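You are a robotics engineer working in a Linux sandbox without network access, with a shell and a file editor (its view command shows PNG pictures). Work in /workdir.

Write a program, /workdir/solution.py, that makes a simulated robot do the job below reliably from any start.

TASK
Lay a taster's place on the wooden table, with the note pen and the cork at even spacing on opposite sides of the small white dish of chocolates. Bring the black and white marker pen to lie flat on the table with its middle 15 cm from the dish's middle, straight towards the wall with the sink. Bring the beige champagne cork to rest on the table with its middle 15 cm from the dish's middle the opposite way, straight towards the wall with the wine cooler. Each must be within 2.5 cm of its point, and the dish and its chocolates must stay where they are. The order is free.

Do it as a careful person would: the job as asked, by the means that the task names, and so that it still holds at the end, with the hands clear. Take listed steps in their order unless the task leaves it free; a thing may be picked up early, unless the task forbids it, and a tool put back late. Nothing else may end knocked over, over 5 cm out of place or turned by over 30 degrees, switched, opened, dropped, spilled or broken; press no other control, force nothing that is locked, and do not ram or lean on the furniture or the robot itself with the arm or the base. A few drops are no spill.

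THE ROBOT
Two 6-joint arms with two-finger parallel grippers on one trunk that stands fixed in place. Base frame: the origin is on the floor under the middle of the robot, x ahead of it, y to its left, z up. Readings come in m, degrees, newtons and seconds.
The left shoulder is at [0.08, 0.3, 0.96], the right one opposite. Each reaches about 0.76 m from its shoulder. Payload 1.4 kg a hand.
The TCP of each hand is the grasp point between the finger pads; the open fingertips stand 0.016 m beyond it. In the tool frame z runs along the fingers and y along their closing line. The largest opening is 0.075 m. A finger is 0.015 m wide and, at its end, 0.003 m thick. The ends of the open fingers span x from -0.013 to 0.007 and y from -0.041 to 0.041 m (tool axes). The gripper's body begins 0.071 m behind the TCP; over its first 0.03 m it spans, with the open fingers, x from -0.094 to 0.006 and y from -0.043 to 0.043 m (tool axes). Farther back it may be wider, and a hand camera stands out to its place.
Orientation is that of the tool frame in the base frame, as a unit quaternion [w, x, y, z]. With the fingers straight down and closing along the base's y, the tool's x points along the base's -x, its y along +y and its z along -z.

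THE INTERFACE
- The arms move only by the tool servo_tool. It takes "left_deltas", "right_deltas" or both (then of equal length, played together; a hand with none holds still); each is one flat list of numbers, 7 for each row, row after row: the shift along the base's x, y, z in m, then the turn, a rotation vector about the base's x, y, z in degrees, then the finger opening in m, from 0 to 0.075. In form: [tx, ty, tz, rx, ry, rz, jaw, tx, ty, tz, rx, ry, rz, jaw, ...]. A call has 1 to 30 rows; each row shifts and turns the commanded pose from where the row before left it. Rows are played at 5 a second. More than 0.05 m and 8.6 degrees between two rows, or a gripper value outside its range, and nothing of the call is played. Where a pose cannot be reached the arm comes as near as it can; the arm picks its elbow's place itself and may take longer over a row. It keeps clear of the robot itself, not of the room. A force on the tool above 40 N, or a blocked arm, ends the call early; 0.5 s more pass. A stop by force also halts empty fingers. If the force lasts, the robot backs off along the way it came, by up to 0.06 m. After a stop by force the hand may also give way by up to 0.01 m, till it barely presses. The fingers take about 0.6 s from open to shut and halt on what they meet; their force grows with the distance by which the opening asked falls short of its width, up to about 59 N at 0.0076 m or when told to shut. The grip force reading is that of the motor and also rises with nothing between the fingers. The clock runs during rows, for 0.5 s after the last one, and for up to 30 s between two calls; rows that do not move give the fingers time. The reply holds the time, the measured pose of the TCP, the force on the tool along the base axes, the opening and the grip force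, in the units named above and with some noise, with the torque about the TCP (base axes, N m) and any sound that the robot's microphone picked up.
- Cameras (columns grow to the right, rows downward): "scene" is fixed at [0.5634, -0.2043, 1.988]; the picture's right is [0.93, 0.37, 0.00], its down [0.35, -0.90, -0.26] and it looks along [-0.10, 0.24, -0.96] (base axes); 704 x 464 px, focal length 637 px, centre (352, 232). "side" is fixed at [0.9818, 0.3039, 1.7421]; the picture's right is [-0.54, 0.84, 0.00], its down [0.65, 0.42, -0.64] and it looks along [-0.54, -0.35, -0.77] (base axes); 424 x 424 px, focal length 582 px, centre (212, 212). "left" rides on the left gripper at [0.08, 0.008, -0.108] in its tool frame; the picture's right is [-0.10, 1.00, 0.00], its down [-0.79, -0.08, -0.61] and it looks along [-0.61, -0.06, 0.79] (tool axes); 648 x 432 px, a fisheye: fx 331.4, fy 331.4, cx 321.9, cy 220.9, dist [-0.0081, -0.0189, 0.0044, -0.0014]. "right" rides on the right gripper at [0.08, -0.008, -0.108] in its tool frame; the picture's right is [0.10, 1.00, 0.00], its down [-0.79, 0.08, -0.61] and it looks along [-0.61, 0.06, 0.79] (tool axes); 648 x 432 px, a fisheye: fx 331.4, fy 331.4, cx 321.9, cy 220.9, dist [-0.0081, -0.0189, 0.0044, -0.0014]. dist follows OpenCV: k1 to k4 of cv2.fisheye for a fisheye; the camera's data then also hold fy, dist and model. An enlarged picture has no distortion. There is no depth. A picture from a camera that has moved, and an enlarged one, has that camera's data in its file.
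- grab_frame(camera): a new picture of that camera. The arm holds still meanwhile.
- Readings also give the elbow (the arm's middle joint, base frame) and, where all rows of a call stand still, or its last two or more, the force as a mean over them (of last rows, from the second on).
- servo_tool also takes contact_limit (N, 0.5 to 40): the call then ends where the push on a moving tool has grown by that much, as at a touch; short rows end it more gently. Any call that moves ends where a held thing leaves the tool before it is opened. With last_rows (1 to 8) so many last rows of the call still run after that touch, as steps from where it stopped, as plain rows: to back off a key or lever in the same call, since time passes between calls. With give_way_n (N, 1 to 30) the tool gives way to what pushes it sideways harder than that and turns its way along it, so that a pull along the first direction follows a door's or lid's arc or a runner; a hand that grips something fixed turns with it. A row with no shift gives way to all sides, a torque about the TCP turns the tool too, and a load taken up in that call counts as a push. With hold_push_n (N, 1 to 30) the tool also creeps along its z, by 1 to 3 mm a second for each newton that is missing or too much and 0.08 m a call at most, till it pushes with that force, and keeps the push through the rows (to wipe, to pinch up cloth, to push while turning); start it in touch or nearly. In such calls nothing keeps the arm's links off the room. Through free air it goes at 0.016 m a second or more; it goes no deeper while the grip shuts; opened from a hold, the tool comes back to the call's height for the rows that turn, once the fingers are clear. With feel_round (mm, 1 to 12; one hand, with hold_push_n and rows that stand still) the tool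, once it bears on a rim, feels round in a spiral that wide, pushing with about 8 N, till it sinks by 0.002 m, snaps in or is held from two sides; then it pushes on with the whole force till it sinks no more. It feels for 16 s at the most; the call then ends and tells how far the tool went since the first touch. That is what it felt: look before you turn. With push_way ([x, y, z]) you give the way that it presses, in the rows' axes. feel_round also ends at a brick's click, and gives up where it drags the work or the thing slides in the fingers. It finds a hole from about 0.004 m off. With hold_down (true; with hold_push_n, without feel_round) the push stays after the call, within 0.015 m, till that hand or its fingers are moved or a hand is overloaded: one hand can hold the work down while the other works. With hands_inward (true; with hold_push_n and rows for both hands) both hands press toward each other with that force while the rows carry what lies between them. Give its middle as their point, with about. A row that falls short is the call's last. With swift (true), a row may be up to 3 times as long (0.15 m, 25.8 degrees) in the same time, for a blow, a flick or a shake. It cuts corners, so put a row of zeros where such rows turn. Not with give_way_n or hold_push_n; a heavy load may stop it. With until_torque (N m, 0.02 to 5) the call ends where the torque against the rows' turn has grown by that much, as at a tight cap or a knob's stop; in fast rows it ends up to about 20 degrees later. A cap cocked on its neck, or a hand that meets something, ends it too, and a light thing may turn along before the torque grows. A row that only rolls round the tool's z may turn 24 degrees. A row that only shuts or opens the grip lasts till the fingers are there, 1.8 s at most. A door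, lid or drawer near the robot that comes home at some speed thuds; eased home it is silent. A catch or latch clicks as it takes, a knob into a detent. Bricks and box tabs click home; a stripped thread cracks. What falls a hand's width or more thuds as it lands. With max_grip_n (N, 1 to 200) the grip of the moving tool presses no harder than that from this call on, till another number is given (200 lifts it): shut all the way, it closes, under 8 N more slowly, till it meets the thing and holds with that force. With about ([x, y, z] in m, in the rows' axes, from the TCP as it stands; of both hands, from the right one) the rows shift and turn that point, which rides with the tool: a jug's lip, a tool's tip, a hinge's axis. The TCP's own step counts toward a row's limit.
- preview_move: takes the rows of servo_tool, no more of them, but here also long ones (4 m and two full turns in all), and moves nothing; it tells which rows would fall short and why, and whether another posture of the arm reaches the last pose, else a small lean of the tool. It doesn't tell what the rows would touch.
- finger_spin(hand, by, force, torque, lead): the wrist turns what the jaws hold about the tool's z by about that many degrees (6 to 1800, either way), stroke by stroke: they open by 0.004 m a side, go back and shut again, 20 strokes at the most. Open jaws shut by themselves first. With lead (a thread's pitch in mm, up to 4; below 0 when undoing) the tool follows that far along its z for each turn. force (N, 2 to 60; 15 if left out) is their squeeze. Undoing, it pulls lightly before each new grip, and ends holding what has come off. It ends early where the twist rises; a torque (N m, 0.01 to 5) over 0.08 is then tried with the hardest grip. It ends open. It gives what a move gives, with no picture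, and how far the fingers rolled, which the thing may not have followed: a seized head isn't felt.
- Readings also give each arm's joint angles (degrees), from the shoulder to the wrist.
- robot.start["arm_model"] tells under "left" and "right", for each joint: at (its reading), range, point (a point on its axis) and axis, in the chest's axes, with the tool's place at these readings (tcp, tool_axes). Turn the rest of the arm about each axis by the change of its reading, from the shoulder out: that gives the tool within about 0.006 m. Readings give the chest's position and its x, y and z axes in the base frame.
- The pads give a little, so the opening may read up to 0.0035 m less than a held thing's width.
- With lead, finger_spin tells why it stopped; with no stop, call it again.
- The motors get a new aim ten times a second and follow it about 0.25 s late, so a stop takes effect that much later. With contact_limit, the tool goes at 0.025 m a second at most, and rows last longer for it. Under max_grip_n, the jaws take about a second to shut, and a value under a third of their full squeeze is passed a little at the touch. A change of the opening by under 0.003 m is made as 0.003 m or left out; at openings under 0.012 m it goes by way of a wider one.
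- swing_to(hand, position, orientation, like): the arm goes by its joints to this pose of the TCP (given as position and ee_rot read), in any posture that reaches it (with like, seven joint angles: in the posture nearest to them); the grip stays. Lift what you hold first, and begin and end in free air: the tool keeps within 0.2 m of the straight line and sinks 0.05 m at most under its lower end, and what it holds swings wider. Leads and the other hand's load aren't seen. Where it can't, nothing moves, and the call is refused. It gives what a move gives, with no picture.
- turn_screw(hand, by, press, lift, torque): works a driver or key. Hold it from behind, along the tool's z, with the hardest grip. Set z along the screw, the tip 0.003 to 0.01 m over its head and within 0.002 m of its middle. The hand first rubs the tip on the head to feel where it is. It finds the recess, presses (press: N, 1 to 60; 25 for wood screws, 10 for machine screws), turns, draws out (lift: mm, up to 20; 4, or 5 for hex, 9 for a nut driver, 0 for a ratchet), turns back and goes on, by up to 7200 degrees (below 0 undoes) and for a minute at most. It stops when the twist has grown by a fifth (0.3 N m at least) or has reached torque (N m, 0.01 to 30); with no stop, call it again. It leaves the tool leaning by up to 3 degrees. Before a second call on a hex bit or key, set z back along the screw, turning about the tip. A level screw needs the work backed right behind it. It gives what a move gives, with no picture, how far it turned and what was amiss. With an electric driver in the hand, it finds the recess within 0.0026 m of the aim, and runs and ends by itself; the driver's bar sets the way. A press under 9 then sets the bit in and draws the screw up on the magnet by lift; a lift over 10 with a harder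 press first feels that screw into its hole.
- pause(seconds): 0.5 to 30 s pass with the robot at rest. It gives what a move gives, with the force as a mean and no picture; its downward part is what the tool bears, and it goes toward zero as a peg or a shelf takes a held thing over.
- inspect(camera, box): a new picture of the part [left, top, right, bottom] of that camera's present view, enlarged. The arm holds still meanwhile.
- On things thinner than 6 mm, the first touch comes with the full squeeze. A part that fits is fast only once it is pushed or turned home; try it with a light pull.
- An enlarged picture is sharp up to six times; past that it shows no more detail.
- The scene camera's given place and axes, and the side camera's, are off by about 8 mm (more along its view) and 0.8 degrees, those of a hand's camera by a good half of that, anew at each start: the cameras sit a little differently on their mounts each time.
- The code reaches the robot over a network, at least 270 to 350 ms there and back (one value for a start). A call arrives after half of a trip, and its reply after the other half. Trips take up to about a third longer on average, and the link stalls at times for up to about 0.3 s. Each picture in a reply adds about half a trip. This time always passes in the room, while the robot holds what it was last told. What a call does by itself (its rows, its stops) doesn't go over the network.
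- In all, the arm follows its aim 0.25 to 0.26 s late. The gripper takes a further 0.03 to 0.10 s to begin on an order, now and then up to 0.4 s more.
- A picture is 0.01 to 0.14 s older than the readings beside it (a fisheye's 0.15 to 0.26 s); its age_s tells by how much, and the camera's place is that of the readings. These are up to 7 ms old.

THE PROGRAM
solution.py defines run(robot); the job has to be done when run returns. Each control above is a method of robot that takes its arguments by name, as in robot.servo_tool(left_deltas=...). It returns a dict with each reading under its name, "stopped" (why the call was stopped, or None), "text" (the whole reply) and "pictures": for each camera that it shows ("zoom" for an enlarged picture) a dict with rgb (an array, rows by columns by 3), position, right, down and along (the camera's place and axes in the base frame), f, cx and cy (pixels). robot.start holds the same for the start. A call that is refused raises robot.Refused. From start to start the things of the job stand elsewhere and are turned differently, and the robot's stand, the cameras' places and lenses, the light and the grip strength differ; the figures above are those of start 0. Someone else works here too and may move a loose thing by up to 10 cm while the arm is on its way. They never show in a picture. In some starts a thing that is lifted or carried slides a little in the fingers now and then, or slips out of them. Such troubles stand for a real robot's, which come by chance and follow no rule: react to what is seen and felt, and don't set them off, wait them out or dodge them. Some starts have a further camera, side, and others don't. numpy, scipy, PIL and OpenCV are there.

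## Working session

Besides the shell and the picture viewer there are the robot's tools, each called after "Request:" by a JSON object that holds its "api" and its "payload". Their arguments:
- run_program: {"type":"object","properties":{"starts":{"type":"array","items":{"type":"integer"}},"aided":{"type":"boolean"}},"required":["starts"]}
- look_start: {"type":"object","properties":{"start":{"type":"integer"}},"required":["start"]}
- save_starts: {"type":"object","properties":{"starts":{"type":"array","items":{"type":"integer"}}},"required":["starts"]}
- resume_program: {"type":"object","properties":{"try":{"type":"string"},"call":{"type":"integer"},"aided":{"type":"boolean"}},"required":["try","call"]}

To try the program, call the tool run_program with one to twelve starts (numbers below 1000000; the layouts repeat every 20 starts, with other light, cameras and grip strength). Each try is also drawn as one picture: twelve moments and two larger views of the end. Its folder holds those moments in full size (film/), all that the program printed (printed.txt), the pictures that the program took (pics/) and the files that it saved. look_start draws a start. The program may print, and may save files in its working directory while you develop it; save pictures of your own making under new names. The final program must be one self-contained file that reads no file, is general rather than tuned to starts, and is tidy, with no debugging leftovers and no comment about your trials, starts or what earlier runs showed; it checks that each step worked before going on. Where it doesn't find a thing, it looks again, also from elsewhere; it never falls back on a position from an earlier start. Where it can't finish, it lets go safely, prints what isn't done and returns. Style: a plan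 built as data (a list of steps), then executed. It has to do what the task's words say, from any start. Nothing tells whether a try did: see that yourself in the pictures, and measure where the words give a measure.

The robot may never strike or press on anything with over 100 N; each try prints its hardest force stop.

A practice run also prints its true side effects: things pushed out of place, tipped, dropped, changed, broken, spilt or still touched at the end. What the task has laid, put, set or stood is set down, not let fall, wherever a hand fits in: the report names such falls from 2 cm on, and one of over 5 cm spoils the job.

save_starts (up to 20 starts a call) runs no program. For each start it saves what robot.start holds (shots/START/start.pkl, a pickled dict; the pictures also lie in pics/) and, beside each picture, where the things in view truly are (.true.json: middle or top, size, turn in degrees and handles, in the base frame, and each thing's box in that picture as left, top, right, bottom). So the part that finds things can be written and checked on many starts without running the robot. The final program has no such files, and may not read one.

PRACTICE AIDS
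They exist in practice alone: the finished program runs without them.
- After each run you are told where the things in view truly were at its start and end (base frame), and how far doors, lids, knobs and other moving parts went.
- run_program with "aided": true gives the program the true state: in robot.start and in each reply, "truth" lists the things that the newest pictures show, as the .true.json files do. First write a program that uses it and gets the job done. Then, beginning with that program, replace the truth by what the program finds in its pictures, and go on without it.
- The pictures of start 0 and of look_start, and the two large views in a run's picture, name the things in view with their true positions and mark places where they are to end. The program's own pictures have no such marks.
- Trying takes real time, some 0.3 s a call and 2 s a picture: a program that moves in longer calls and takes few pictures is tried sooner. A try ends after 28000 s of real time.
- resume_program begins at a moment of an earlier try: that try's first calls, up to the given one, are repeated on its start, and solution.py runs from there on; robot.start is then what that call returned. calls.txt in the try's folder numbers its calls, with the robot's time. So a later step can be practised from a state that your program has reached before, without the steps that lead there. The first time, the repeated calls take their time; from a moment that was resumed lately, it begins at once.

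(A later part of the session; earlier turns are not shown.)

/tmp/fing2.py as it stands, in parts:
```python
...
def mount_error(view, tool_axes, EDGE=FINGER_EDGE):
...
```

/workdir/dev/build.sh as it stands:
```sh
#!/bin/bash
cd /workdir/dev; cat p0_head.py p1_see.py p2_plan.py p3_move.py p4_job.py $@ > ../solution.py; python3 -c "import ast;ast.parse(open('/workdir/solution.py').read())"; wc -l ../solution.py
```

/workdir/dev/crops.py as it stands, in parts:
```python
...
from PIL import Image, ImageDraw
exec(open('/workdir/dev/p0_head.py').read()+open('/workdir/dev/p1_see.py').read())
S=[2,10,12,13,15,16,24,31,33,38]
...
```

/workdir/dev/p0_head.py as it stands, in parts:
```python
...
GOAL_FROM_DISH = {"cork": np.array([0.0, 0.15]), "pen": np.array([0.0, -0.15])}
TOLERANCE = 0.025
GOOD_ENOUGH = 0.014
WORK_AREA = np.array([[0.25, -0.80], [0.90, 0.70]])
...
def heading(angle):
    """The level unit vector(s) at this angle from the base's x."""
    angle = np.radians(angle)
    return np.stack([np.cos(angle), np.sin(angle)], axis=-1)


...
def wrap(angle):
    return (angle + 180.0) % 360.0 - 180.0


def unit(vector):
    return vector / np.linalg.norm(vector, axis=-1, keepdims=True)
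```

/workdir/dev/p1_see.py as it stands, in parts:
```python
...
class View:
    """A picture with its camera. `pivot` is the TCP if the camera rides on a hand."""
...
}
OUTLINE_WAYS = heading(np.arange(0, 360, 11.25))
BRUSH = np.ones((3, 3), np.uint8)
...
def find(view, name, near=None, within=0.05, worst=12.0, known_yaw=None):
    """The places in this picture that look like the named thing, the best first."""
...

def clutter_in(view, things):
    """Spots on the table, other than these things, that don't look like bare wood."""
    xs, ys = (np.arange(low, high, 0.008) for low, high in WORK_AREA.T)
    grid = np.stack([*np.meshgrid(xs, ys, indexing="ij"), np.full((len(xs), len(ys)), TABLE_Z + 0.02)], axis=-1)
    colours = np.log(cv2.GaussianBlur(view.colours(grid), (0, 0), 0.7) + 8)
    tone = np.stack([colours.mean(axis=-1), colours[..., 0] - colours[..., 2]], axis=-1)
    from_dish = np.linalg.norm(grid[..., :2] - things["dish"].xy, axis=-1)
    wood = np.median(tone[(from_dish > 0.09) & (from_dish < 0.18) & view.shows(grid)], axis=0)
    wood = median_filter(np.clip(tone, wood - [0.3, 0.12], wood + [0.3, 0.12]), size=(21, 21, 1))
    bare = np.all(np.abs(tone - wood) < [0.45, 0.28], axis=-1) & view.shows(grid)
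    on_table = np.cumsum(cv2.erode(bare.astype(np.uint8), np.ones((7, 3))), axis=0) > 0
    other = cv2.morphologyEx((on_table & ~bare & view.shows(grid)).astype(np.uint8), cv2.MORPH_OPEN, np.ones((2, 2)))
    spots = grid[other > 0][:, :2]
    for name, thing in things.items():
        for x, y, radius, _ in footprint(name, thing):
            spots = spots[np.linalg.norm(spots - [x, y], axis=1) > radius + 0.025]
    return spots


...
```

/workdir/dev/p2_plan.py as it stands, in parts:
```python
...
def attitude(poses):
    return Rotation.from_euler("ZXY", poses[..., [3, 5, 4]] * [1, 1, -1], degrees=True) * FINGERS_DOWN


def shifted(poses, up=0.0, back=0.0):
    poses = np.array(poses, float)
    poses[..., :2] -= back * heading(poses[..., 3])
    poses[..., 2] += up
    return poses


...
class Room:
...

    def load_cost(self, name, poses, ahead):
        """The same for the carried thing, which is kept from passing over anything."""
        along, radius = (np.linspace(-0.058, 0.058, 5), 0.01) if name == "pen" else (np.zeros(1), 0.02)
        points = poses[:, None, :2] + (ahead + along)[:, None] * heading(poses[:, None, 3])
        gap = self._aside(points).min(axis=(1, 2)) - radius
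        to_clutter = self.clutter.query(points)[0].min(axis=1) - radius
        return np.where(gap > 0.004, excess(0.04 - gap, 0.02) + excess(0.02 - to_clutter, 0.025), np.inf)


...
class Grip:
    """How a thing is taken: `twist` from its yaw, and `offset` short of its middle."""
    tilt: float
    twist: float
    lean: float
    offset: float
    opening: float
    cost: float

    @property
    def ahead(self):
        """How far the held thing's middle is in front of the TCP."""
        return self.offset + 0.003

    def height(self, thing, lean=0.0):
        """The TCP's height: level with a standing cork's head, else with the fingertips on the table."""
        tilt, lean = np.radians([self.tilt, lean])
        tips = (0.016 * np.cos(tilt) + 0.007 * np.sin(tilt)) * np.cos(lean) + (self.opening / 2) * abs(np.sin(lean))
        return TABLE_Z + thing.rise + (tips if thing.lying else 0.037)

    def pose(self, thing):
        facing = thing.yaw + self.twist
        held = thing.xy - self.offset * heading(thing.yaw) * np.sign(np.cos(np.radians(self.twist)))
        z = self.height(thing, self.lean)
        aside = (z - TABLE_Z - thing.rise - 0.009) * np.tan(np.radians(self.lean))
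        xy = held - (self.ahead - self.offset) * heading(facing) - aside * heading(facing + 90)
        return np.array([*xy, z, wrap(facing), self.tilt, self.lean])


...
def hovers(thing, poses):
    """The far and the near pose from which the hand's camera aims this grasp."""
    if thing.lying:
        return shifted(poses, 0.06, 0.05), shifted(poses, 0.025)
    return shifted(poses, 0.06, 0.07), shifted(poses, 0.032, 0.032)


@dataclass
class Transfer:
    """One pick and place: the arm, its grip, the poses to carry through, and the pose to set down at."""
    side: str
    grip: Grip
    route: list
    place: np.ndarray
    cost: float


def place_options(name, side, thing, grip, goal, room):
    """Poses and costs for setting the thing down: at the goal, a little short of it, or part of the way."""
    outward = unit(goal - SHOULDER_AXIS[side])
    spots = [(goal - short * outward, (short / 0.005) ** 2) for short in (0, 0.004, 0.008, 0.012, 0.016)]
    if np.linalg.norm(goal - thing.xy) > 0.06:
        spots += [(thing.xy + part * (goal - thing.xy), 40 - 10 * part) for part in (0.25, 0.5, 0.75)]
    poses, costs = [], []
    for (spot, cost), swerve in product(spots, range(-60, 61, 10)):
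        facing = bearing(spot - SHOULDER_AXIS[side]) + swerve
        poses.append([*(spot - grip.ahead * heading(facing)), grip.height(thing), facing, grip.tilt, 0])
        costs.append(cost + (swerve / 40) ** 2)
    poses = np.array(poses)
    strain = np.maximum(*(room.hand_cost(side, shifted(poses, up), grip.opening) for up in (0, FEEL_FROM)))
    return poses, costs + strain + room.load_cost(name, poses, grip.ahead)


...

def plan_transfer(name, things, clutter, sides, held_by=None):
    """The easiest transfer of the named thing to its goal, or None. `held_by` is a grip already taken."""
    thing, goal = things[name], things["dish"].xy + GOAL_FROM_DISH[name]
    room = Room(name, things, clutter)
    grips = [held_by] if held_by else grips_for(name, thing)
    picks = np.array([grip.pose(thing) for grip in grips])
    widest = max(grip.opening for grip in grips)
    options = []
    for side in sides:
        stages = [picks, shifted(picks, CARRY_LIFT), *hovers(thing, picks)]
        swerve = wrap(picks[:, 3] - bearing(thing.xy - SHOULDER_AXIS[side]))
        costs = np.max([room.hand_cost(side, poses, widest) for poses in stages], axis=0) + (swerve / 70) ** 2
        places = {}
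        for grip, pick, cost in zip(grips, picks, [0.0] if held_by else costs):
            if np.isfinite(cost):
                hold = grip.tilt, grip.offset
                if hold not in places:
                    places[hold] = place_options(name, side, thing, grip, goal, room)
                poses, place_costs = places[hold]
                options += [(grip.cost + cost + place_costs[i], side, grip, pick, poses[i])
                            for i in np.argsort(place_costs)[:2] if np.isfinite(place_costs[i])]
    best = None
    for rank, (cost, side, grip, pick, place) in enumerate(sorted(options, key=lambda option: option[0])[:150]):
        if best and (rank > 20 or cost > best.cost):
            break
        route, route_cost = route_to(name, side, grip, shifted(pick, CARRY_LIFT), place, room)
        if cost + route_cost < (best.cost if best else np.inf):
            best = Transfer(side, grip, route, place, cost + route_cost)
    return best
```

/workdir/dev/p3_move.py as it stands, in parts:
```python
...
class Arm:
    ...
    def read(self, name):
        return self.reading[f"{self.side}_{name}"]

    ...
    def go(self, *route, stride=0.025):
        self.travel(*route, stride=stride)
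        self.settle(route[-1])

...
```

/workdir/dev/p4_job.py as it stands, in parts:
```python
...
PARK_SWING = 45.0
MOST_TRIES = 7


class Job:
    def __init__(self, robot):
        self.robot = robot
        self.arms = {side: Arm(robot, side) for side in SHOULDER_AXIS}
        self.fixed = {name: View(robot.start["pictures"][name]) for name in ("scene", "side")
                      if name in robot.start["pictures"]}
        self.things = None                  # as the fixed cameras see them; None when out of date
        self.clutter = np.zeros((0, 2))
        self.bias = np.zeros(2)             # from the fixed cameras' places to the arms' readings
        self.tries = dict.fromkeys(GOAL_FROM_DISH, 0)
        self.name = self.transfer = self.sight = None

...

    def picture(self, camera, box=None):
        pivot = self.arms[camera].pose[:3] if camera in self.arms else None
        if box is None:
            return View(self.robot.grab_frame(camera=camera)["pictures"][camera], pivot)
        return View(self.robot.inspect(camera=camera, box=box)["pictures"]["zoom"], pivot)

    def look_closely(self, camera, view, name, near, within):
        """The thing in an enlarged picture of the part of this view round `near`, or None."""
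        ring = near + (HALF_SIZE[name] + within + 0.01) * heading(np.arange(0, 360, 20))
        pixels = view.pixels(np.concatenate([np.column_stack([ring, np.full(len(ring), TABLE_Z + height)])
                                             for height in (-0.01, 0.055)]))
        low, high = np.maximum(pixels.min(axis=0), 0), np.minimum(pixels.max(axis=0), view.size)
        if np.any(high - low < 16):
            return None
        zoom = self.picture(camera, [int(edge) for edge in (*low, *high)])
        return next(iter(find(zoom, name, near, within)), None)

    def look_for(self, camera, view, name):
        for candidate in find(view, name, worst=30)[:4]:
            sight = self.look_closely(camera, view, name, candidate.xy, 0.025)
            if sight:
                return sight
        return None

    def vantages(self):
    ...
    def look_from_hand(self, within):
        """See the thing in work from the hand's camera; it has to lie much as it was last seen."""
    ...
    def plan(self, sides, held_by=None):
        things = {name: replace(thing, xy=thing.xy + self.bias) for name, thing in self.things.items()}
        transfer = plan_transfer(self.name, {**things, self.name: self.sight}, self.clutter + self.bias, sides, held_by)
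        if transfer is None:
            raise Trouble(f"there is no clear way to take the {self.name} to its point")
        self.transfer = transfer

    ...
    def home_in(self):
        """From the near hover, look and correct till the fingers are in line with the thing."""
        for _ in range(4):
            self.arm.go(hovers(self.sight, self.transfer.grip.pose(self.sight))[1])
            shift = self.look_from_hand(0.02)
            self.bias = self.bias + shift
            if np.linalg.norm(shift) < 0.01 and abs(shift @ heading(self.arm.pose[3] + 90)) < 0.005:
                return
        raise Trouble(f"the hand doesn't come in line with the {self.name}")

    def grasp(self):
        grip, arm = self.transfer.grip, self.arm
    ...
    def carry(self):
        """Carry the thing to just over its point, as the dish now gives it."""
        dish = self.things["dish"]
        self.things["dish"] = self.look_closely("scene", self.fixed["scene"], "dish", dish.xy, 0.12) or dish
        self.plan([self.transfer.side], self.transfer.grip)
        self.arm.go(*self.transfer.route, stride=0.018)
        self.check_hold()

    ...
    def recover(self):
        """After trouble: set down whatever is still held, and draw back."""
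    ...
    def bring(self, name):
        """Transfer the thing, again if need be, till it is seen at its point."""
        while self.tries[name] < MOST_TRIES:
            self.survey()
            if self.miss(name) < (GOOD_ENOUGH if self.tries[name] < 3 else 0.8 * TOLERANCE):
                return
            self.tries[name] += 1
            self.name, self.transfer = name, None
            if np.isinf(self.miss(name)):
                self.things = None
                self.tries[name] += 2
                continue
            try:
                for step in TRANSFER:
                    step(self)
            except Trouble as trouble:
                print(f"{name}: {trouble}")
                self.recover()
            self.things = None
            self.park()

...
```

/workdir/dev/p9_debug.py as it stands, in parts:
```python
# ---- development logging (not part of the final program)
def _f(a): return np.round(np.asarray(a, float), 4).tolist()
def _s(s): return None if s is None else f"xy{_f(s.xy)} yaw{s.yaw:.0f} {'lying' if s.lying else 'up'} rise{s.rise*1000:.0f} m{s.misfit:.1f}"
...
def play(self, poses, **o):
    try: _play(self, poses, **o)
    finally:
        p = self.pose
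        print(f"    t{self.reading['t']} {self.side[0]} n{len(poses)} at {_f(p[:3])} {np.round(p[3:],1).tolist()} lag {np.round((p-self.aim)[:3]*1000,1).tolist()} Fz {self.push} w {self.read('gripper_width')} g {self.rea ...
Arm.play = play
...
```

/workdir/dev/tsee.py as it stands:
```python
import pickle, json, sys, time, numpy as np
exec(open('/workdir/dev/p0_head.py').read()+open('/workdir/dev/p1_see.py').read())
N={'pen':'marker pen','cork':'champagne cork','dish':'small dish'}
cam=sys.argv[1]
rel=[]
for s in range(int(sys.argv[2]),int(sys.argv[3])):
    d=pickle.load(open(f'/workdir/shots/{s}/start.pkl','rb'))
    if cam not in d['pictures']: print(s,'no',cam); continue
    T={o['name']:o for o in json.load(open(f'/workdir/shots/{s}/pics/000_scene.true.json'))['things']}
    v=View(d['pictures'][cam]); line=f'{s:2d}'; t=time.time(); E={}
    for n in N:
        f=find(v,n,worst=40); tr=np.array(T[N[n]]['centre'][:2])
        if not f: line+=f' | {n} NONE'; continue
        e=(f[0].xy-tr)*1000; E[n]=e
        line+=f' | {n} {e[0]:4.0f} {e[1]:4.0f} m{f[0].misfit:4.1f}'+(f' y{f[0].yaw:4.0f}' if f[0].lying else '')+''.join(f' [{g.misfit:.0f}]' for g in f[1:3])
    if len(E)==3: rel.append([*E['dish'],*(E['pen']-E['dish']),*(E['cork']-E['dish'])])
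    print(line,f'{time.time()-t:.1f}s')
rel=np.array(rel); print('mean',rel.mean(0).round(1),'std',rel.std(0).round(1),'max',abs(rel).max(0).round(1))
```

```bash
cd /workdir && (python3 dev/tsee.py scene 0 40 > /tmp/s1.txt & python3 dev/tsee.py scene 40 80 > /tmp/s2.txt & python3 dev/tsee.py side 0 80 > /tmp/s3.txt; wait); nproc; tail -n 21 /tmp/s1.txt; tail -n1 /tmp/s2.txt /tmp/s3.txt; grep -c NONE /tmp/s?.txt
```

```text
2
20 | pen   -3    0 m 2.5 y -70 | cork   -5   -1 m 0.8 | dish   -6    1 m 0.9 0.5s
21 | pen    1   -3 m 3.7 y -70 | cork   -2   -4 m 0.7 | dish    0   -2 m 1.1 0.6s
22 | pen   -4  -19 m 3.6 y -69 | cork   -9  -18 m 3.5 | dish   -6  -16 m 1.0 0.5s
23 | pen   22   -7 m 6.1 y -70 | cork   17  -10 m 3.9 | dish   17   -8 m 1.1 0.5s
24 | pen  -13    4 m 1.9 y -70 | cork  -15    2 m 2.6 [11] [11] | dish  -17    1 m 0.7 0.7s
25 | pen  -10    8 m 2.5 y -70 | cork   -8    7 m 2.1 [9] [10] | dish  -12    4 m 1.0 0.7s
26 | pen   11    7 m 1.4 y -69 | cork    7    6 m 3.2 [7] [9] | dish    7    8 m 0.8 1.3s
27 | pen   11   18 m 3.3 y -71 | cork   14   25 m 4.7 [9] | dish   12   17 m 1.4 0.9s
28 | pen   -7   13 m 3.7 y -70 | cork   -8   20 m 4.5 [8] [9] | dish   -4   14 m 1.5 1.5s
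29 | pen  -11    4 m 2.9 y -70 [32] | cork  -10   13 m 2.6 [6] [9] | dish   -9    7 m 1.1 1.3s
30 | pen   15   -6 m 5.4 y -70 | cork   11  -10 m 4.5 | dish   12   -6 m 1.2 1.0s
31 | pen    1   10 m 3.5 y -70 | cork   -0   10 m 1.1 [8] [9] | dish    0   11 m 1.2 1.8s
32 | pen    6   -1 m 1.5 y -70 | cork    4   -3 m 1.1 [6] | dish    3   -2 m 0.9 0.8s
33 | pen   15   -7 m 4.3 y -71 | cork   14   -4 m 4.7 [7] [8] | dish   17   -7 m 1.3 1.6s
34 | pen    6  -11 m 3.9 y -69 | cork    2   -8 m 2.5 [6] [7] | dish    4   -9 m 1.8 1.6s
35 | pen   -8    7 m 3.6 y -70 | cork  -13   11 m 4.7 | dish   -9    9 m 0.7 0.6s
36 | pen    9  -10 m 4.9 y -70 | cork    8   -6 m 1.0 [5] [7] | dish   10   -8 m 1.6 1.5s
37 | pen   11  -14 m 2.7 y -71 | cork   16  -11 m 1.3 [7] [8] | dish   13  -15 m 1.3 1.6s
38 | pen   11   -1 m 2.9 y -70 | cork    9    0 m 2.6 [6] [8] | dish   10   -0 m 1.1 2.1s
39 | pen    3    3 m 2.2 y -70 | cork    1    3 m 1.3 [8] [9] | dish    1    5 m 1.1 1.8s
mean [ 2.   1.5  1.1 -0.5 -0.3  0.8] std [ 9.8 10.2  2.2  1.6  1.9  2.6] max [20.6 25.5  5.1  3.3  4.5  7.4]
==> /tmp/s2.txt <==
mean [ 1.5 -0.3  0.5 -0.8  4.7  8.1] std [ 9.8 10.5  2.   2.  34.6 43.3] max [ 25.8  23.    5.1   5.8 220.4 277.9]

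==> /tmp/s3.txt <==
mean [ 1.   0.5  2.6  8.5 34.1 55.7] std [  6.5   6.1  21.1  84.9  86.6 125.5] max [ 20.6  19.5 188.2 758.  304.4 465.6]
/tmp/s1.txt:0
/tmp/s2.txt:0
/tmp/s3.txt:1
```

```bash
cd /workdir && awk -F'|' '{split($3,a," "); if ((a[2]>40||a[2]<-40||a[3]>40||a[3]<-40)) print}' /tmp/s2.txt; echo; awk -F'|' '{split($3,a," ");split($2,b," "); if (a[2]>30||a[2]<-30||a[3]>30||a[3]<-30||b[2]>30||b[2]<-30||b[3]>30||b[3]<-30||/NONE/) print}' /tmp/s3.txt; grep -c "no side" /tmp/s3.txt
```

```text
58 | pen   -4  -10 m 2.7 y -70 [29] | cork  215  269 m 7.3 [9] [10] | dish   -6   -9 m 0.9 3.4s

 3 | pen    1   -8 m 1.4 y -69 [16] [18] | cork  177  442 m 4.9 y-168 [5] [6] | dish   -3   -8 m 1.3 1.4s
 5 | pen   -2    6 m 4.1 y -70 [28] | cork  301  408 m 9.4 y-176 [10] [11] | dish   -3    2 m 0.9 0.6s
10 | pen   -5   10 m 4.1 y -69 | cork   94  129 m 8.2 y-166 [12] | dish   -7    9 m 1.3 0.7s
11 | pen    7    3 m 1.6 y -70 | cork  274  404 m 5.5 y-173 [6] [6] | dish    5    3 m 1.2 1.5s
12 | pen    1   13 m 4.4 y -70 | cork  -20   45 m 9.4 y  94 [11] | dish    2   16 m 2.0 0.5s
16 | pen   14    3 m 4.9 y -69 | cork  164  229 m 4.4 y -82 [7] [8] | dish   12    2 m 0.5 1.3s
25 | pen  -11    6 m 5.5 y -69 | cork  -31   35 m 7.6 y 118 [9] [12] | dish  -12    9 m 1.8 1.4s
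29 | pen   -5  -14 m 2.2 y -70 [28] | cork  280  251 m 6.1 y  45 [7] [8] | dish   -6  -14 m 0.8 1.7s
35 | pen   18    1 m 2.1 y -70 [23] | cork  306  468 m 4.2 y  -4 [5] [6] | dish   19    2 m 1.1 2.1s
37 | pen    9    1 m 7.3 y -70 [31] | cork   81  289 m 6.0 y-113 [7] [7] | dish   11    4 m 1.2 1.4s
48 | pen    6    8 m 4.1 y -70 | cork  101  270 m 5.9 y-166 [7] [8] | dish    7    9 m 1.3 0.8s
54 | pen NONE | cork  196  331 m 5.2 y-121 [7] [8] | dish   -1   -2 m 1.1 1.3s
56 | pen   -8  -15 m 7.7 y -70 | cork  162  391 m 5.4 y 119 [6] [7] | dish   -4   -8 m 1.6 1.1s
62 | pen   -2  -14 m 4.2 y -68 [27] [32] | cork  245  174 m 6.6 y 170 [7] [7] | dish   -0   -4 m 1.1 1.5s
63 | pen   -7   20 m 2.9 y -70 [39] | cork  186  214 m 6.4 y-130 [6] [7] | dish   -9   20 m 1.3 1.5s
64 | pen    1    6 m 1.7 y -69 [21] [30] | cork  259  311 m 6.8 y  12 [7] [8] | dish   -1    5 m 1.5 1.1s
68 | pen  196  752 m17.8 y  79 [18] [19] | cork   10   -2 m 4.5 [6] [8] | dish    8   -6 m 1.0 0.7s
72 | pen    7   -5 m 1.6 y -70 [11] | cork  291  359 m 6.3 y  30 [7] [7] | dish    6   -5 m 1.4 0.9s
0
```

```bash
cd /workdir && python3 - <<'E'
p=open('dev/p1_see.py').read()
new='''def mount_error(view, tool_axes, opening):
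    """How far a hand's camera sits from its given place, in its own axes: told by the fingers' edges."""
    edge = FINGER_EDGE + [0, opening / 2, 0]
    corners = view.pivot + np.array([edge, edge * [1, -1, 1]]) @ tool_axes.T
    points, normals = [], []
    for a, b in zip(corners[:, :-1].reshape(-1, 3), corners[:, 1:].reshape(-1, 3)):
        right, down = unit(view.pixels(b) - view.pixels(a))
        count = 2 + int(np.linalg.norm(b - a) / 0.005)
        points += list(np.linspace(a, b, count + 2)[1:-1])
        normals += [(down, -right)] * count
    best = np.zeros(3)
    for blur, step, span in ((1.6, 0.0008, 13), (0.9, 0.00025, 5)):
        slopes = np.stack(np.gradient(cv2.GaussianBlur(np.log(view.rgb + 10), (0, 0), blur), axis=(1, 0)), axis=-1)
        errors = best + np.array(list(product(range(-span, span + 1), repeat=3))) * [step, step, 1.7 * step]
        pixels = np.rint(view.pixels(np.array(points) - (errors @ view.axes)[:, None])).astype(int)
        contrast = np.linalg.norm(np.einsum("snck,nk->snc", slopes[pixels[..., 1], pixels[..., 0]], normals), axis=-1)
        best = errors[np.argmax(np.tanh(contrast * blur / 0.08).mean(axis=1))]
    return best


def clutter_in('''
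p=p.replace('def clutter_in(',new)
p=p.replace('OUTLINE_WAYS = heading','''FINGER_EDGE = np.array([(-0.030, -0.0007, -0.025), (-0.0045, -0.0007, 0.013), (0.007, -0.0007, 0.015),
                        (0.0065, 0.002, 0.0155), (0.0065, 0.0069, -0.0115), (0.0065, 0.0219, -0.048)])
OUTLINE_WAYS = heading''')
open('dev/p1_see.py','w').write(p)

p=open('dev/p2_plan.py').read()
old=p[p.index('    @property\n    def ahead'):p.index('    def height(self')]
p=p.replace(old,'')
p=p.replace('''        xy = held - (self.ahead - self.offset) * heading(facing) - aside * heading(facing + 90)
        return np.array([*xy, z, wrap(facing), self.tilt, self.lean])''','''        return np.array([*(held - aside * heading(facing + 90)), z, wrap(facing), self.tilt, self.lean])''')
p=p.replace('grip.ahead','grip.offset').replace('poses, ahead)','poses, offset)').replace('(ahead + along)','(offset + along)')
p=p.replace('''    """The far and the near pose from which the hand's camera aims this grasp."""
    if thing.lying:
        return shifted(poses, 0.06, 0.05), shifted(poses, 0.025)
    return shifted(poses, 0.06, 0.07), shifted(poses, 0.032, 0.032)
''','''    """The far and the near pose from which the hand's camera aims this grasp.

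    The more the hand tilts, the lower its camera hangs; it has to see the thing against the table.
    """
    if thing.lying:
        return shifted(poses, 0.06, 0.05), shifted(poses, 0.025)
    higher = 0.0016 * np.maximum(poses[..., 4] - 45, 0)
    return shifted(poses, 0.06 + 0.5 * higher, 0.07), shifted(poses, 0.032 + higher, 0.032)
''')
p=p.replace('''def plan_transfer(name, things, clutter, sides, held_by=None):
    """The easiest transfer of the named thing to its goal, or None. `held_by` is a grip already taken."""''','''def plan_transfer(name, things, clutter, sides, failed, held_by=None):
    """The easiest transfer of the named thing to its goal, or None.

    Grips like those of the `failed` transfers cost more. `held_by` is a grip already taken.
    """''')
p=p.replace('''        places = {}
''','''        costs += sum(4.0 * (abs(picks[:, 4] - other.grip.tilt) < 8) for other in failed if other.side == side)
        places = {}
''')
p=p.replace('''            best = Transfer(side, grip, route, place, cost + route_cost)''','''            shortfall = np.linalg.norm(place[:2] + grip.offset * heading(place[3]) - goal)
            best = Transfer(side, grip, route, place, shortfall, cost + route_cost)''')
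p=p.replace('''    place: np.ndarray
    cost''','''    place: np.ndarray
    shortfall: float
    cost''')
open('dev/p2_plan.py','w').write(p)
E
grep -n "ahead" dev/p?_*.py; grep -n "plan_transfer" dev/t*.py
```

```text
dev/tcruise.py:17:        p=plan_transfer(n,th,cl,('left','right')); g=p.grip; goal=th['dish'].xy+GOAL_FROM_DISH[n]
dev/tplan.py:17:        t=time.time(); p=plan_transfer(n,th,cl,('left','right')); g=p.grip; goal=th['dish'].xy+GOAL_FROM_DISH[n]
```

```bash
cd /workdir && python3 - <<'E'
p=open('dev/p4_job.py').read()
p=p.replace('''        self.things = None                  # as''','''        self.mounts = {side: mount_error(View(robot.start["pictures"][side], arm.pose[:3]),
                                         attitude(arm.pose).as_matrix(), arm.read("gripper_width"))
                       for side, arm in self.arms.items()}
        self.things = None                  # as''')
p=p.replace('''        self.name = self.transfer''','''        self.failed = {name: [] for name in GOAL_FROM_DISH}
        self.allowed = dict.fromkeys(GOAL_FROM_DISH, GOOD_ENOUGH)
        self.name = self.transfer''')
p=p.replace('''    def picture(self, camera, box=None):
        pivot = self.arms[camera].pose[:3] if camera in self.arms else None
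        if box is None:
            return View(self.robot.grab_frame(camera=camera)["pictures"][camera], pivot)
        return View(self.robot.inspect(camera=camera, box=box)["pictures"]["zoom"], pivot)
''','''    def picture(self, camera):
        view = View(self.robot.grab_frame(camera=camera)["pictures"][camera])
        if camera in self.arms:
            view.pivot = self.arms[camera].pose[:3]
            view.position = view.position + self.mounts[camera] @ view.axes
        return view
''')
p=p.replace('''        zoom = self.picture(camera, [int(edge) for edge in (*low, *high)])
        return next(iter(find(zoom, name, near, within)), None)

    def look_for(self, camera, view, name):
        for candidate in find(view, name, worst=30)[:4]:
            sight = self.look_closely(camera, view, name, candidate.xy, 0.025)
            if sight:
                return sight
        return None
''','''        zoom = self.robot.inspect(camera=camera, box=[int(edge) for edge in (*low, *high)])["pictures"]["zoom"]
        return next(iter(find(View(zoom), name, near, within)), None)

    def look_for(self, camera, view, name):
        """The best likeness of the thing in this view, or None. A fixed camera enlarges each likely place."""
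        if camera in self.arms:
            return next(iter(find(view, name, worst=SURE_FIT)), None)
        sights = []
        for candidate in find(view, name, worst=30)[:5]:
            if sight := self.look_closely(camera, view, name, candidate.xy, 0.025):
                sights.append(sight)
                if sight.misfit < SURE_FIT:
                    break
        return min(sights, key=lambda sight: sight.misfit, default=None)
''')
p=p.replace('MOST_TRIES = 7','MOST_TRIES = 7\nSURE_FIT = 4.0')
p=p.replace('''        transfer = plan_transfer(self.name, {**things, self.name: self.sight}, self.clutter + self.bias, sides, held_by)
''','''        things[self.name] = self.sight
        transfer = plan_transfer(self.name, things, self.clutter + self.bias, sides, self.failed[self.name], held_by)
''')
p=p.replace('''            shift = self.look_from_hand(0.02)
''','''            try:
                shift = self.look_from_hand(0.02)
            except Trouble:
                if len(self.failed[self.name]) < 2:
                    raise
                return
''')
p=p.replace('''        """From the near hover, look and correct till the fingers are in line with the thing."""''','''        """From the near hover, look and correct till the fingers are in line with the thing.

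        Once other grips have failed too, the look from the far hover has to do if this one shows nothing.
        """''')
p=p.replace('''        self.arm.go(*self.transfer.route''','''        self.allowed[self.name] = np.clip(self.transfer.shortfall + 0.007, GOOD_ENOUGH, JUST_ENOUGH)
        self.arm.go(*self.transfer.route''')
p=p.replace('''(GOOD_ENOUGH if self.tries[name] < 3 else 0.8 * TOLERANCE)''','''(self.allowed[name] if self.tries[name] < 4 else JUST_ENOUGH)''')
p=p.replace('''                print(f"{name}: {trouble}")
                self.recover()''','''                print(f"{name}: {trouble}")
                self.failed[name] += [self.transfer] if self.transfer else []
                self.recover()''')
open('dev/p4_job.py','w').write(p)
p=open('dev/p0_head.py').read()
p=p.replace('GOOD_ENOUGH = 0.014','GOOD_ENOUGH, JUST_ENOUGH = 0.014, 0.02')
open('dev/p0_head.py','w').write(p)
p=open('dev/p9_debug.py').read()
p=p.replace('def _f(a)','''import builtins as _b
def _log(*a):
    with open('log.txt', 'a') as f: _b.print(*a, file=f)
def _f(a)''',1).replace('print(f"    t','_log(f"    t').replace("print('  ","_log('  ")
p+='''def print(*a): _b.print(*a); _log('!!', *a)
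_init = Job.__init__
def init(self, robot):
    _init(self, robot); _log('mounts', {k: _f(v) for k, v in self.mounts.items()})
Job.__init__ = init
SURE_FIT_ = SURE_FIT
_lf = Job.look_for
_n = [0]
def lf(self, camera, view, name):
    global SURE_FIT
    _n[0] += 1
    if _n[0] <= 3 and camera == 'scene': SURE_FIT = 0
    try: return _lf(self, camera, view, name)
    finally: SURE_FIT = SURE_FIT_
Job.look_for = lf
'''
open('dev/p9_debug.py','w').write(p)
E
sed -i "s/cl,('left','right'))/cl,('left','right'),[])/; s/g\.ahead/g.offset/g" dev/tplan.py dev/tcruise.py; dev/build.sh p9_debug.py; ls runs/009_start5; python3 dev/tplan.py 2>&1 | cut -c1-220 | head -50
```

```text
989 ../solution.py
calls.txt
film
film.png
pics
printed.txt
solution.py
 0 | cork l c 0.5 tilt50 az -23>-12  short  0 via0 0.1s | pen r c 6.7 tilt45 az -56> 16 tw 15 ln 14 off0.015 short  0 via0 0.4s
 1 | cork l c 0.6 tilt50 az -32>-19  short  0 via0 0.2s | pen r c 3.8 tilt40 az -55> 10 tw 15 ln  7 off0.000 short  0 via0 0.4s
 2 | cork r c 0.3 tilt40 az  28> 20  short  0 via0 0.2s | pen r c 1.2 tilt30 az -71>-33 tw  0 ln  0 off0.000 short  0 via0 0.3s
 3 | cork r c13.5 tilt60 az  20> 16  short  4 via0 0.1s | pen r c 6.4 tilt45 az -70> -9 tw  0 ln  0 off0.040 short  4 via0 0.4s
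 4 | cork l c 0.6 tilt50 az -31>-15  short  0 via1 0.2s | pen r c 3.8 tilt45 az -54> 13 tw 15 ln  0 off0.000 short  0 via0 0.3s
 5 | cork l c 0.5 tilt40 az -20> -2  short  0 via0 0.2s | pen r c 6.8 tilt45 az  96> 26 tw165 ln  0 off0.015 short  0 via0 0.4s
 6 | cork l c 1.7 tilt53 az  -8>-13  short  0 via0 0.1s | pen r c 9.9 tilt45 az -55> 13 tw 15 ln 14 off0.030 short  0 via0 0.4s
 7 | cork l c 0.3 tilt40 az -21>-20  short  0 via0 0.2s | pen r c 3.0 tilt30 az -55> 11 tw 15 ln  0 off0.000 short  0 via0 0.5s
 8 | cork l c 1.3 tilt53 az  26>-14  short  0 via0 0.1s | pen r c 6.5 tilt45 az  95> 13 tw165 ln  0 off0.015 short  0 via1 0.5s
 9 | cork l c 0.5 tilt40 az  -4> -4  short  0 via0 0.2s | pen r c 6.2 tilt45 az -54> 25 tw 15 ln  7 off0.000 short  4 via0 0.4s
10 | cork r c 0.2 tilt40 az  29> 20  short  0 via0 0.1s | pen r c 1.2 tilt30 az -70>-31 tw  0 ln  0 off0.000 short  0 via0 0.3s
11 | cork r c 0.8 tilt50 az  15> 13  short  0 via0 0.2s | pen r c 4.0 tilt45 az -70>-15 tw  0 ln  7 off0.000 short  0 via0 0.3s
12 | cork l c 1.0 tilt53 az -17>-13  short  0 via0 0.1s | pen r c10.8 tilt45 az -56> 14 tw 15 ln 14 off0.015 short  4 via0 0.3s
13 | cork l c 1.8 tilt40 az  39> -4  short  0 via0 0.2s | pen r c 5.2 tilt45 az 110> 25 tw180 ln -7 off0.000 short  0 via0 0.4s
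14 | cork l c 0.7 tilt50 az -14> -9  short  0 via0 0.1s | pen r c 9.8 tilt45 az -55> 18 tw 15 ln 14 off0.030 short  0 via0 0.4s
15 | cork l c 0.6 tilt40 az   6> -5  short  0 via0 0.1s | pen r c 5.0 tilt40 az 109> 25 tw180 ln -7 off0.015 short  0 via0 0.4s
16 | cork r c 0.3 tilt40 az  21> 19  short  0 via0 0.2s | pen r c 1.3 tilt30 az -70>-36 tw  0 ln  0 off0.000 short  0 via0 0.3s
17 | cork r c 0.2 tilt40 az  21> 19  short  0 via0 0.1s | pen r c 1.2 tilt35 az -70>-34 tw  0 ln  0 off0.000 short  0 via0 0.3s
18 | cork r c 0.4 tilt40 az  -3> 17  short  0 via1 0.1s | pen r c 2.6 tilt30 az -70>-25 tw  0 ln  0 off0.000 short  0 via0 0.3s
19 | cork r c 1.5 tilt53 az  29> 20  short  0 via0 0.1s | pen r c 2.4 tilt45 az -70> -8 tw  0 ln  0 off0.000 short  0 via0 0.3s
cooler [[0.53008067 1.87539359 0.        ]
 [0.14967811 1.85803303 0.        ]]
sink [[-4.70938452e-01 -1.95698447e+00  0.00000000e+00]
 [ 6.97679646e-01 -1.95310343e+00  2.22044605e-16]]
```

Request:
{"api": "run_program", "payload": {"starts": [6,3,5,7,8,9]}}

```text
start 6: the program ran to its end; ended at 137 s after 83 calls; force stops 0; side effects: none; picture: runs/010_start6/film.png
truly, at the start (base frame, m): marker pen middle [0.516, -0.147, 0.929], turned -70.0 degrees; tasting table top [0.843, 0.05, 0.92], turned -90.0 degrees; champagne cork middle [0.581, 0.256, 0.944], turned 141.0 degrees; small dish middle [0.693, -0.001, 0.93], turned -90.0 degrees; right table drawer middle [0.714, -0.278, 0.799], slid to 0.0 (shut 0.0, open 0.34); left table drawer middle [0.715, 0.382, 0.799], slid to 0.0 (shut 0.0, open 0.34); aroma jar middle [0.721, 0.433, 0.952], turned -96.0 degrees; jar lid middle [0.721, 0.433, 0.981], turned -96.0 degrees; aroma jar middle [0.719, 0.511, 0.952], turned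 -87.0 degrees; jar lid middle [0.719, 0.511, 0.981], turned -87.0 degrees; dark chocolate middle [0.684, 0.02, 0.933], turned 109.0 degrees; dark chocolate middle [0.672, -0.01, 0.933], turned -157.0 degrees; dark chocolate middle [0.702, -0.022, 0.933], turned -66.0 degrees; dark chocolate middle [0.714, 0.008, 0.933], turned 23.0 degrees; aroma jar middle [0.723, 0.589, 0.952], turned -94.0 degrees; jar lid middle [0.723, 0.589, 0.981], turned -94.0 degrees
truly, at the end (base frame, m): marker pen middle [0.689, -0.154, 0.93], turned 13.0 degrees; tasting table top [0.843, 0.05, 0.92], turned -90.0 degrees; champagne cork middle [0.692, 0.146, 0.944], turned 137.0 degrees; small dish middle [0.693, -0.001, 0.93], turned -90.0 degrees
truly, parts that move: right table drawer slides from 0 (shut) to 340 (open) mm: 0 at the start, 0 to 0 on the way, 0 at the end; left table drawer slides from 0 (shut) to 340 (open) mm: 0 at the start, 0 to 0 on the way, 0 at the end
Done: the cork is 0.2 cm from its point.
Done: the pen is 0.4 cm from its point.

start 3: the program ran to its end; ended at 132 s after 77 calls; force stops 0; side effects: none; picture: runs/010_start3/film.png
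truly, at the start (base frame, m): marker pen middle [0.456, -0.403, 0.929], turned -70.0 degrees; tasting table top [0.693, -0.25, 0.92], turned -90.0 degrees; champagne cork middle [0.566, -0.099, 0.944], turned 66.0 degrees; small dish middle [0.722, -0.255, 0.93], turned -90.0 degrees; left table drawer middle [0.565, 0.082, 0.799], slid to 0.0 (shut 0.0, open 0.34); right table drawer middle [0.564, -0.578, 0.799], slid to 0.0 (shut 0.0, open 0.34); jar lid middle [0.733, 0.289, 0.981], turned -94.0 degrees; jar lid middle [0.73, 0.211, 0.981], turned -87.0 degrees; aroma jar middle [0.733, 0.289, 0.952], turned -94.0 degrees; jar lid middle [0.735, 0.367, 0.981], turned -92.0 degrees; aroma jar middle [0.73, 0.211, 0.952], turned -87.0 degrees; aroma jar middle [0.735, 0.367, 0.952], turned -92.0 degrees
truly, at the end (base frame, m): marker pen middle [0.712, -0.407, 0.929], turned -10.0 degrees; tasting table top [0.693, -0.25, 0.92], turned -90.0 degrees; champagne cork middle [0.711, -0.11, 0.944], turned 64.0 degrees; small dish middle [0.722, -0.255, 0.93], turned -90.0 degrees; right table drawer middle [0.564, -0.578, 0.799], slid to 0.0 (shut 0.0, open 0.34)
truly, parts that move: left table drawer slides from 0 (shut) to 340 (open) mm: 0 at the start, 0 to 0 on the way, 0 at the end; right table drawer slides from 0 (shut) to 340 (open) mm: 0 at the start, 0 to 0 on the way, 0 at the end
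Done: the cork is 1.3 cm from its point.
Done: the pen is 0.7 cm from its point.

start 5: the program ran to its end; ended at 123 s after 76 calls; force stops 0; side effects: none; picture: runs/010_start5/film.png
truly, at the start (base frame, m): marker pen middle [0.447, -0.037, 0.929], turned -70.0 degrees; tasting table top [0.693, 0.2, 0.92], turned -90.0 degrees; champagne cork middle [0.366, 0.232, 0.944], turned -116.0 degrees; small dish middle [0.635, 0.126, 0.93], turned -90.0 degrees; dark chocolate middle [0.626, 0.147, 0.933], turned 109.0 degrees; dark chocolate middle [0.614, 0.117, 0.933], turned -157.0 degrees; dark chocolate middle [0.656, 0.135, 0.933], turned 23.0 degrees; dark chocolate middle [0.644, 0.105, 0.933], turned -66.0 degrees; left table drawer middle [0.565, 0.532, 0.799], slid to 0.0 (shut 0.0, open 0.34); jar lid middle [0.662, 0.528, 0.981], turned -96.0 degrees; aroma jar middle [0.662, 0.528, 0.952], turned -96.0 degrees; tumbler middle [0.67, -0.48, 0.966], turned -90.0 degrees
truly, at the end (base frame, m): marker pen middle [0.622, -0.03, 0.929], turned -22.0 degrees; tasting table top [0.693, 0.2, 0.92], turned -90.0 degrees; champagne cork middle [0.636, 0.279, 0.944], turned -117.0 degrees; small dish middle [0.635, 0.126, 0.93], turned -90.0 degrees; jar lid middle [0.662, 0.528, 0.981], turned -96.0 degrees; aroma jar middle [0.662, 0.528, 0.952], turned -96.0 degrees; jar lid middle [0.66, 0.606, 0.981], turned -87.0 degrees; tumbler middle [0.67, -0.48, 0.966], turned -90.0 degrees; aroma jar middle [0.66, 0.606, 0.952], turned -87.0 degrees
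truly, parts that move: left table drawer slides from 0 (shut) to 340 (open) mm: 0 at the start, 0 to 0 on the way, 0 at the end; right table drawer slides from 0 (shut) to 340 (open) mm: 0 at the start, 0 to 0 on the way, 0 at the end
Done: the cork is 0.2 cm from its point.
Done: the pen is 1.0 cm from its point.

start 7: the program ran to its end; ended at 142 s after 82 calls; force stops 0; side effects: none; picture: runs/010_start7/film.png
truly, at the start (base frame, m): marker pen middle [0.429, -0.194, 0.929], turned -70.0 degrees; tasting table top [0.643, 0.05, 0.92], turned -90.0 degrees; champagne cork middle [0.397, 0.193, 0.944], turned 7.0 degrees; small dish middle [0.587, -0.047, 0.93], turned -90.0 degrees; jar lid middle [0.612, 0.31, 0.981], turned -96.0 degrees; aroma jar middle [0.612, 0.31, 0.952], turned -96.0 degrees; jar lid middle [0.61, 0.388, 0.981], turned -87.0 degrees; left table drawer middle [0.515, 0.382, 0.799], slid to 0.0 (shut 0.0, open 0.34); aroma jar middle [0.61, 0.388, 0.952], turned -87.0 degrees; jar lid middle [0.614, 0.466, 0.981], turned -94.0 degrees; aroma jar middle [0.614, 0.466, 0.952], turned -94.0 degrees; right table drawer middle [0.514, -0.278, 0.799], slid to 0.0 (shut 0.0, open 0.34); jar lid middle [0.616, 0.544, 0.981], turned -92.0 degrees; aroma jar middle [0.616, 0.544, 0.952], turned -92.0 degrees; tumbler middle [0.62, -0.63, 0.966], turned -90.0 degrees; spittoon middle [0.67, -0.46, 1.003], turned -100.0 degrees
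truly, at the end (base frame, m): marker pen middle [0.585, -0.188, 0.929], turned 12.0 degrees; tasting table top [0.643, 0.05, 0.92], turned -90.0 degrees; champagne cork middle [0.595, 0.103, 0.944], turned 1.0 degrees; small dish middle [0.587, -0.047, 0.93], turned -90.0 degrees; jar lid middle [0.614, 0.466, 0.981], turned -94.0 degrees; jar lid middle [0.616, 0.544, 0.981], turned -92.0 degrees; left table drawer middle [0.515, 0.382, 0.799], slid to 0.0 (shut 0.0, open 0.34); aroma jar middle [0.614, 0.466, 0.952], turned -94.0 degrees; jar lid middle [0.61, 0.388, 0.981], turned -87.0 degrees; aroma jar middle [0.616, 0.544, 0.952], turned -92.0 degrees; aroma jar middle [0.61, 0.388, 0.952], turned -87.0 degrees; jar lid middle [0.614, 0.622, 0.981], turned -101.0 degrees; right table drawer middle [0.514, -0.278, 0.799], slid to 0.0 (shut 0.0, open 0.34); aroma jar middle [0.614, 0.622, 0.952], turned -101.0 degrees; tumbler middle [0.62, -0.63, 0.966], turned -90.0 degrees; spittoon middle [0.67, -0.46, 1.003], turned -100.0 degrees
truly, parts that move: left table drawer slides from 0 (shut) to 340 (open) mm: 0 at the start, 0 to 0 on the way, 0 at the end; right table drawer slides from 0 (shut) to 340 (open) mm: 0 at the start, 0 to 0 on the way, 0 at the end
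Done: the cork is 0.8 cm from its point.
Done: the pen is 1.0 cm from its point.

start 8: the program ran to its end; ended at 135 s after 81 calls; force stops 0; side effects: none; picture: runs/010_start8/film.png
truly, at the start (base frame, m): marker pen middle [0.424, -0.118, 0.929], turned -70.0 degrees; tasting table top [0.643, 0.15, 0.92], turned -90.0 degrees; champagne cork middle [0.518, 0.211, 0.944], turned -121.0 degrees; small dish middle [0.675, -0.003, 0.93], turned -90.0 degrees; jar lid middle [0.612, 0.374, 0.981], turned -96.0 degrees; aroma jar middle [0.612, 0.374, 0.952], turned -96.0 degrees; jar lid middle [0.61, 0.452, 0.981], turned -87.0 degrees; aroma jar middle [0.61, 0.452, 0.952], turned -87.0 degrees; left table drawer middle [0.515, 0.482, 0.799], slid to 0.0 (shut 0.0, open 0.34); jar lid middle [0.614, 0.53, 0.981], turned -94.0 degrees; aroma jar middle [0.614, 0.53, 0.952], turned -94.0 degrees; tumbler middle [0.62, -0.53, 0.966], turned -90.0 degrees; jar lid middle [0.616, 0.608, 0.981], turned -92.0 degrees; spittoon middle [0.67, -0.36, 1.003], turned -100.0 degrees; aroma jar middle [0.616, 0.608, 0.952], turned -92.0 degrees
truly, at the end (base frame, m): marker pen middle [0.675, -0.151, 0.929], turned -156.0 degrees; tasting table top [0.643, 0.15, 0.92], turned -90.0 degrees; champagne cork middle [0.681, 0.139, 0.944], turned -123.0 degrees; small dish middle [0.675, -0.003, 0.93], turned -90.0 degrees; left table drawer middle [0.515, 0.482, 0.799], slid to 0.0 (shut 0.0, open 0.34); jar lid middle [0.61, 0.452, 0.981], turned -87.0 degrees; jar lid middle [0.614, 0.53, 0.981], turned -94.0 degrees; aroma jar middle [0.61, 0.452, 0.952], turned -87.0 degrees; aroma jar middle [0.614, 0.53, 0.952], turned -94.0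 degrees; tumbler middle [0.62, -0.53, 0.966], turned -90.0 degrees; jar lid middle [0.612, 0.374, 0.981], turned -96.0 degrees; jar lid middle [0.616, 0.608, 0.981], turned -92.0 degrees; aroma jar middle [0.612, 0.374, 0.952], turned -96.0 degrees; aroma jar middle [0.616, 0.608, 0.952], turned -92.0 degrees; jar lid middle [0.614, 0.686, 0.981], turned -101.0 degrees; aroma jar middle [0.614, 0.686, 0.952], turned -101.0 degrees
truly, parts that move: left table drawer slides from 0 (shut) to 340 (open) mm: 0 at the start, 0 to 0 on the way, 0 at the end; right table drawer slides from 0 (shut) to 340 (open) mm: 0 at the start, 0 to 0 on the way, 0 at the end
Done: the cork is 0.9 cm from its point.
Done: the pen is 0.1 cm from its point.

start 9: the program ran to its end; ended at 136 s after 80 calls; force stops 0; side effects: none; picture: runs/010_start9/film.png
truly, at the start (base frame, m): marker pen middle [0.527, -0.155, 0.929], turned -70.0 degrees; tasting table top [0.643, 0.05, 0.92], turned -90.0 degrees; champagne cork middle [0.377, 0.227, 0.944], turned 6.0 degrees; small dish middle [0.632, 0.114, 0.93], turned -90.0 degrees; left table drawer middle [0.515, 0.382, 0.799], slid to 0.0 (shut 0.0, open 0.34); jar lid middle [0.645, 0.433, 0.981], turned -96.0 degrees; dark chocolate middle [0.623, 0.135, 0.933], turned 109.0 degrees; aroma jar middle [0.645, 0.433, 0.952], turned -96.0 degrees; dark chocolate middle [0.611, 0.105, 0.933], turned -157.0 degrees; jar lid middle [0.643, 0.511, 0.981], turned -87.0 degrees; dark chocolate middle [0.653, 0.123, 0.933], turned 23.0 degrees; aroma jar middle [0.643, 0.511, 0.952], turned -87.0 degrees; dark chocolate middle [0.641, 0.093, 0.933], turned -66.0 degrees; right table drawer middle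 [0.514, -0.278, 0.799], slid to 0.0 (shut 0.0, open 0.34); tumbler middle [0.62, -0.63, 0.966], turned -90.0 degrees; spittoon middle [0.67, -0.46, 1.003], turned -100.0 degrees
truly, at the end (base frame, m): marker pen middle [0.628, -0.039, 0.929], turned 24.0 degrees; tasting table top [0.643, 0.05, 0.92], turned -90.0 degrees; champagne cork middle [0.629, 0.26, 0.944], turned 15.0 degrees; small dish middle [0.632, 0.114, 0.93], turned -90.0 degrees; left table drawer middle [0.515, 0.382, 0.799], slid to 0.0 (shut 0.0, open 0.34); jar lid middle [0.643, 0.511, 0.981], turned -87.0 degrees; jar lid middle [0.645, 0.433, 0.981], turned -96.0 degrees; aroma jar middle [0.643, 0.511, 0.952], turned -87.0 degrees; aroma jar middle [0.645, 0.433, 0.952], turned -96.0 degrees; tumbler middle [0.62, -0.63, 0.966], turned -90.0 degrees; jar lid middle [0.647, 0.589, 0.981], turned -94.0 degrees; aroma jar middle [0.647, 0.589, 0.952], turned -94.0 degrees; right table drawer middle [0.514, -0.278, 0.799], slid to 0.0 (shut 0.0, open 0.34); spittoon middle [0.67, -0.46, 1.003], turned -100.0 degrees; jar lid middle [0.649, 0.667, 0.981], turned -92.0 degrees; aroma jar middle [0.649, 0.667, 0.952], turned -92.0 degrees
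truly, parts that move: left table drawer slides from 0 (shut) to 340 (open) mm: 0 at the start, 0 to 0 on the way, 0 at the end; right table drawer slides from 0 (shut) to 340 (open) mm: 0 at the start, 0 to 0 on the way, 0 at the end
Done: the cork is 0.7 cm from its point.
Done: the pen is 0.2 cm from its point.
```

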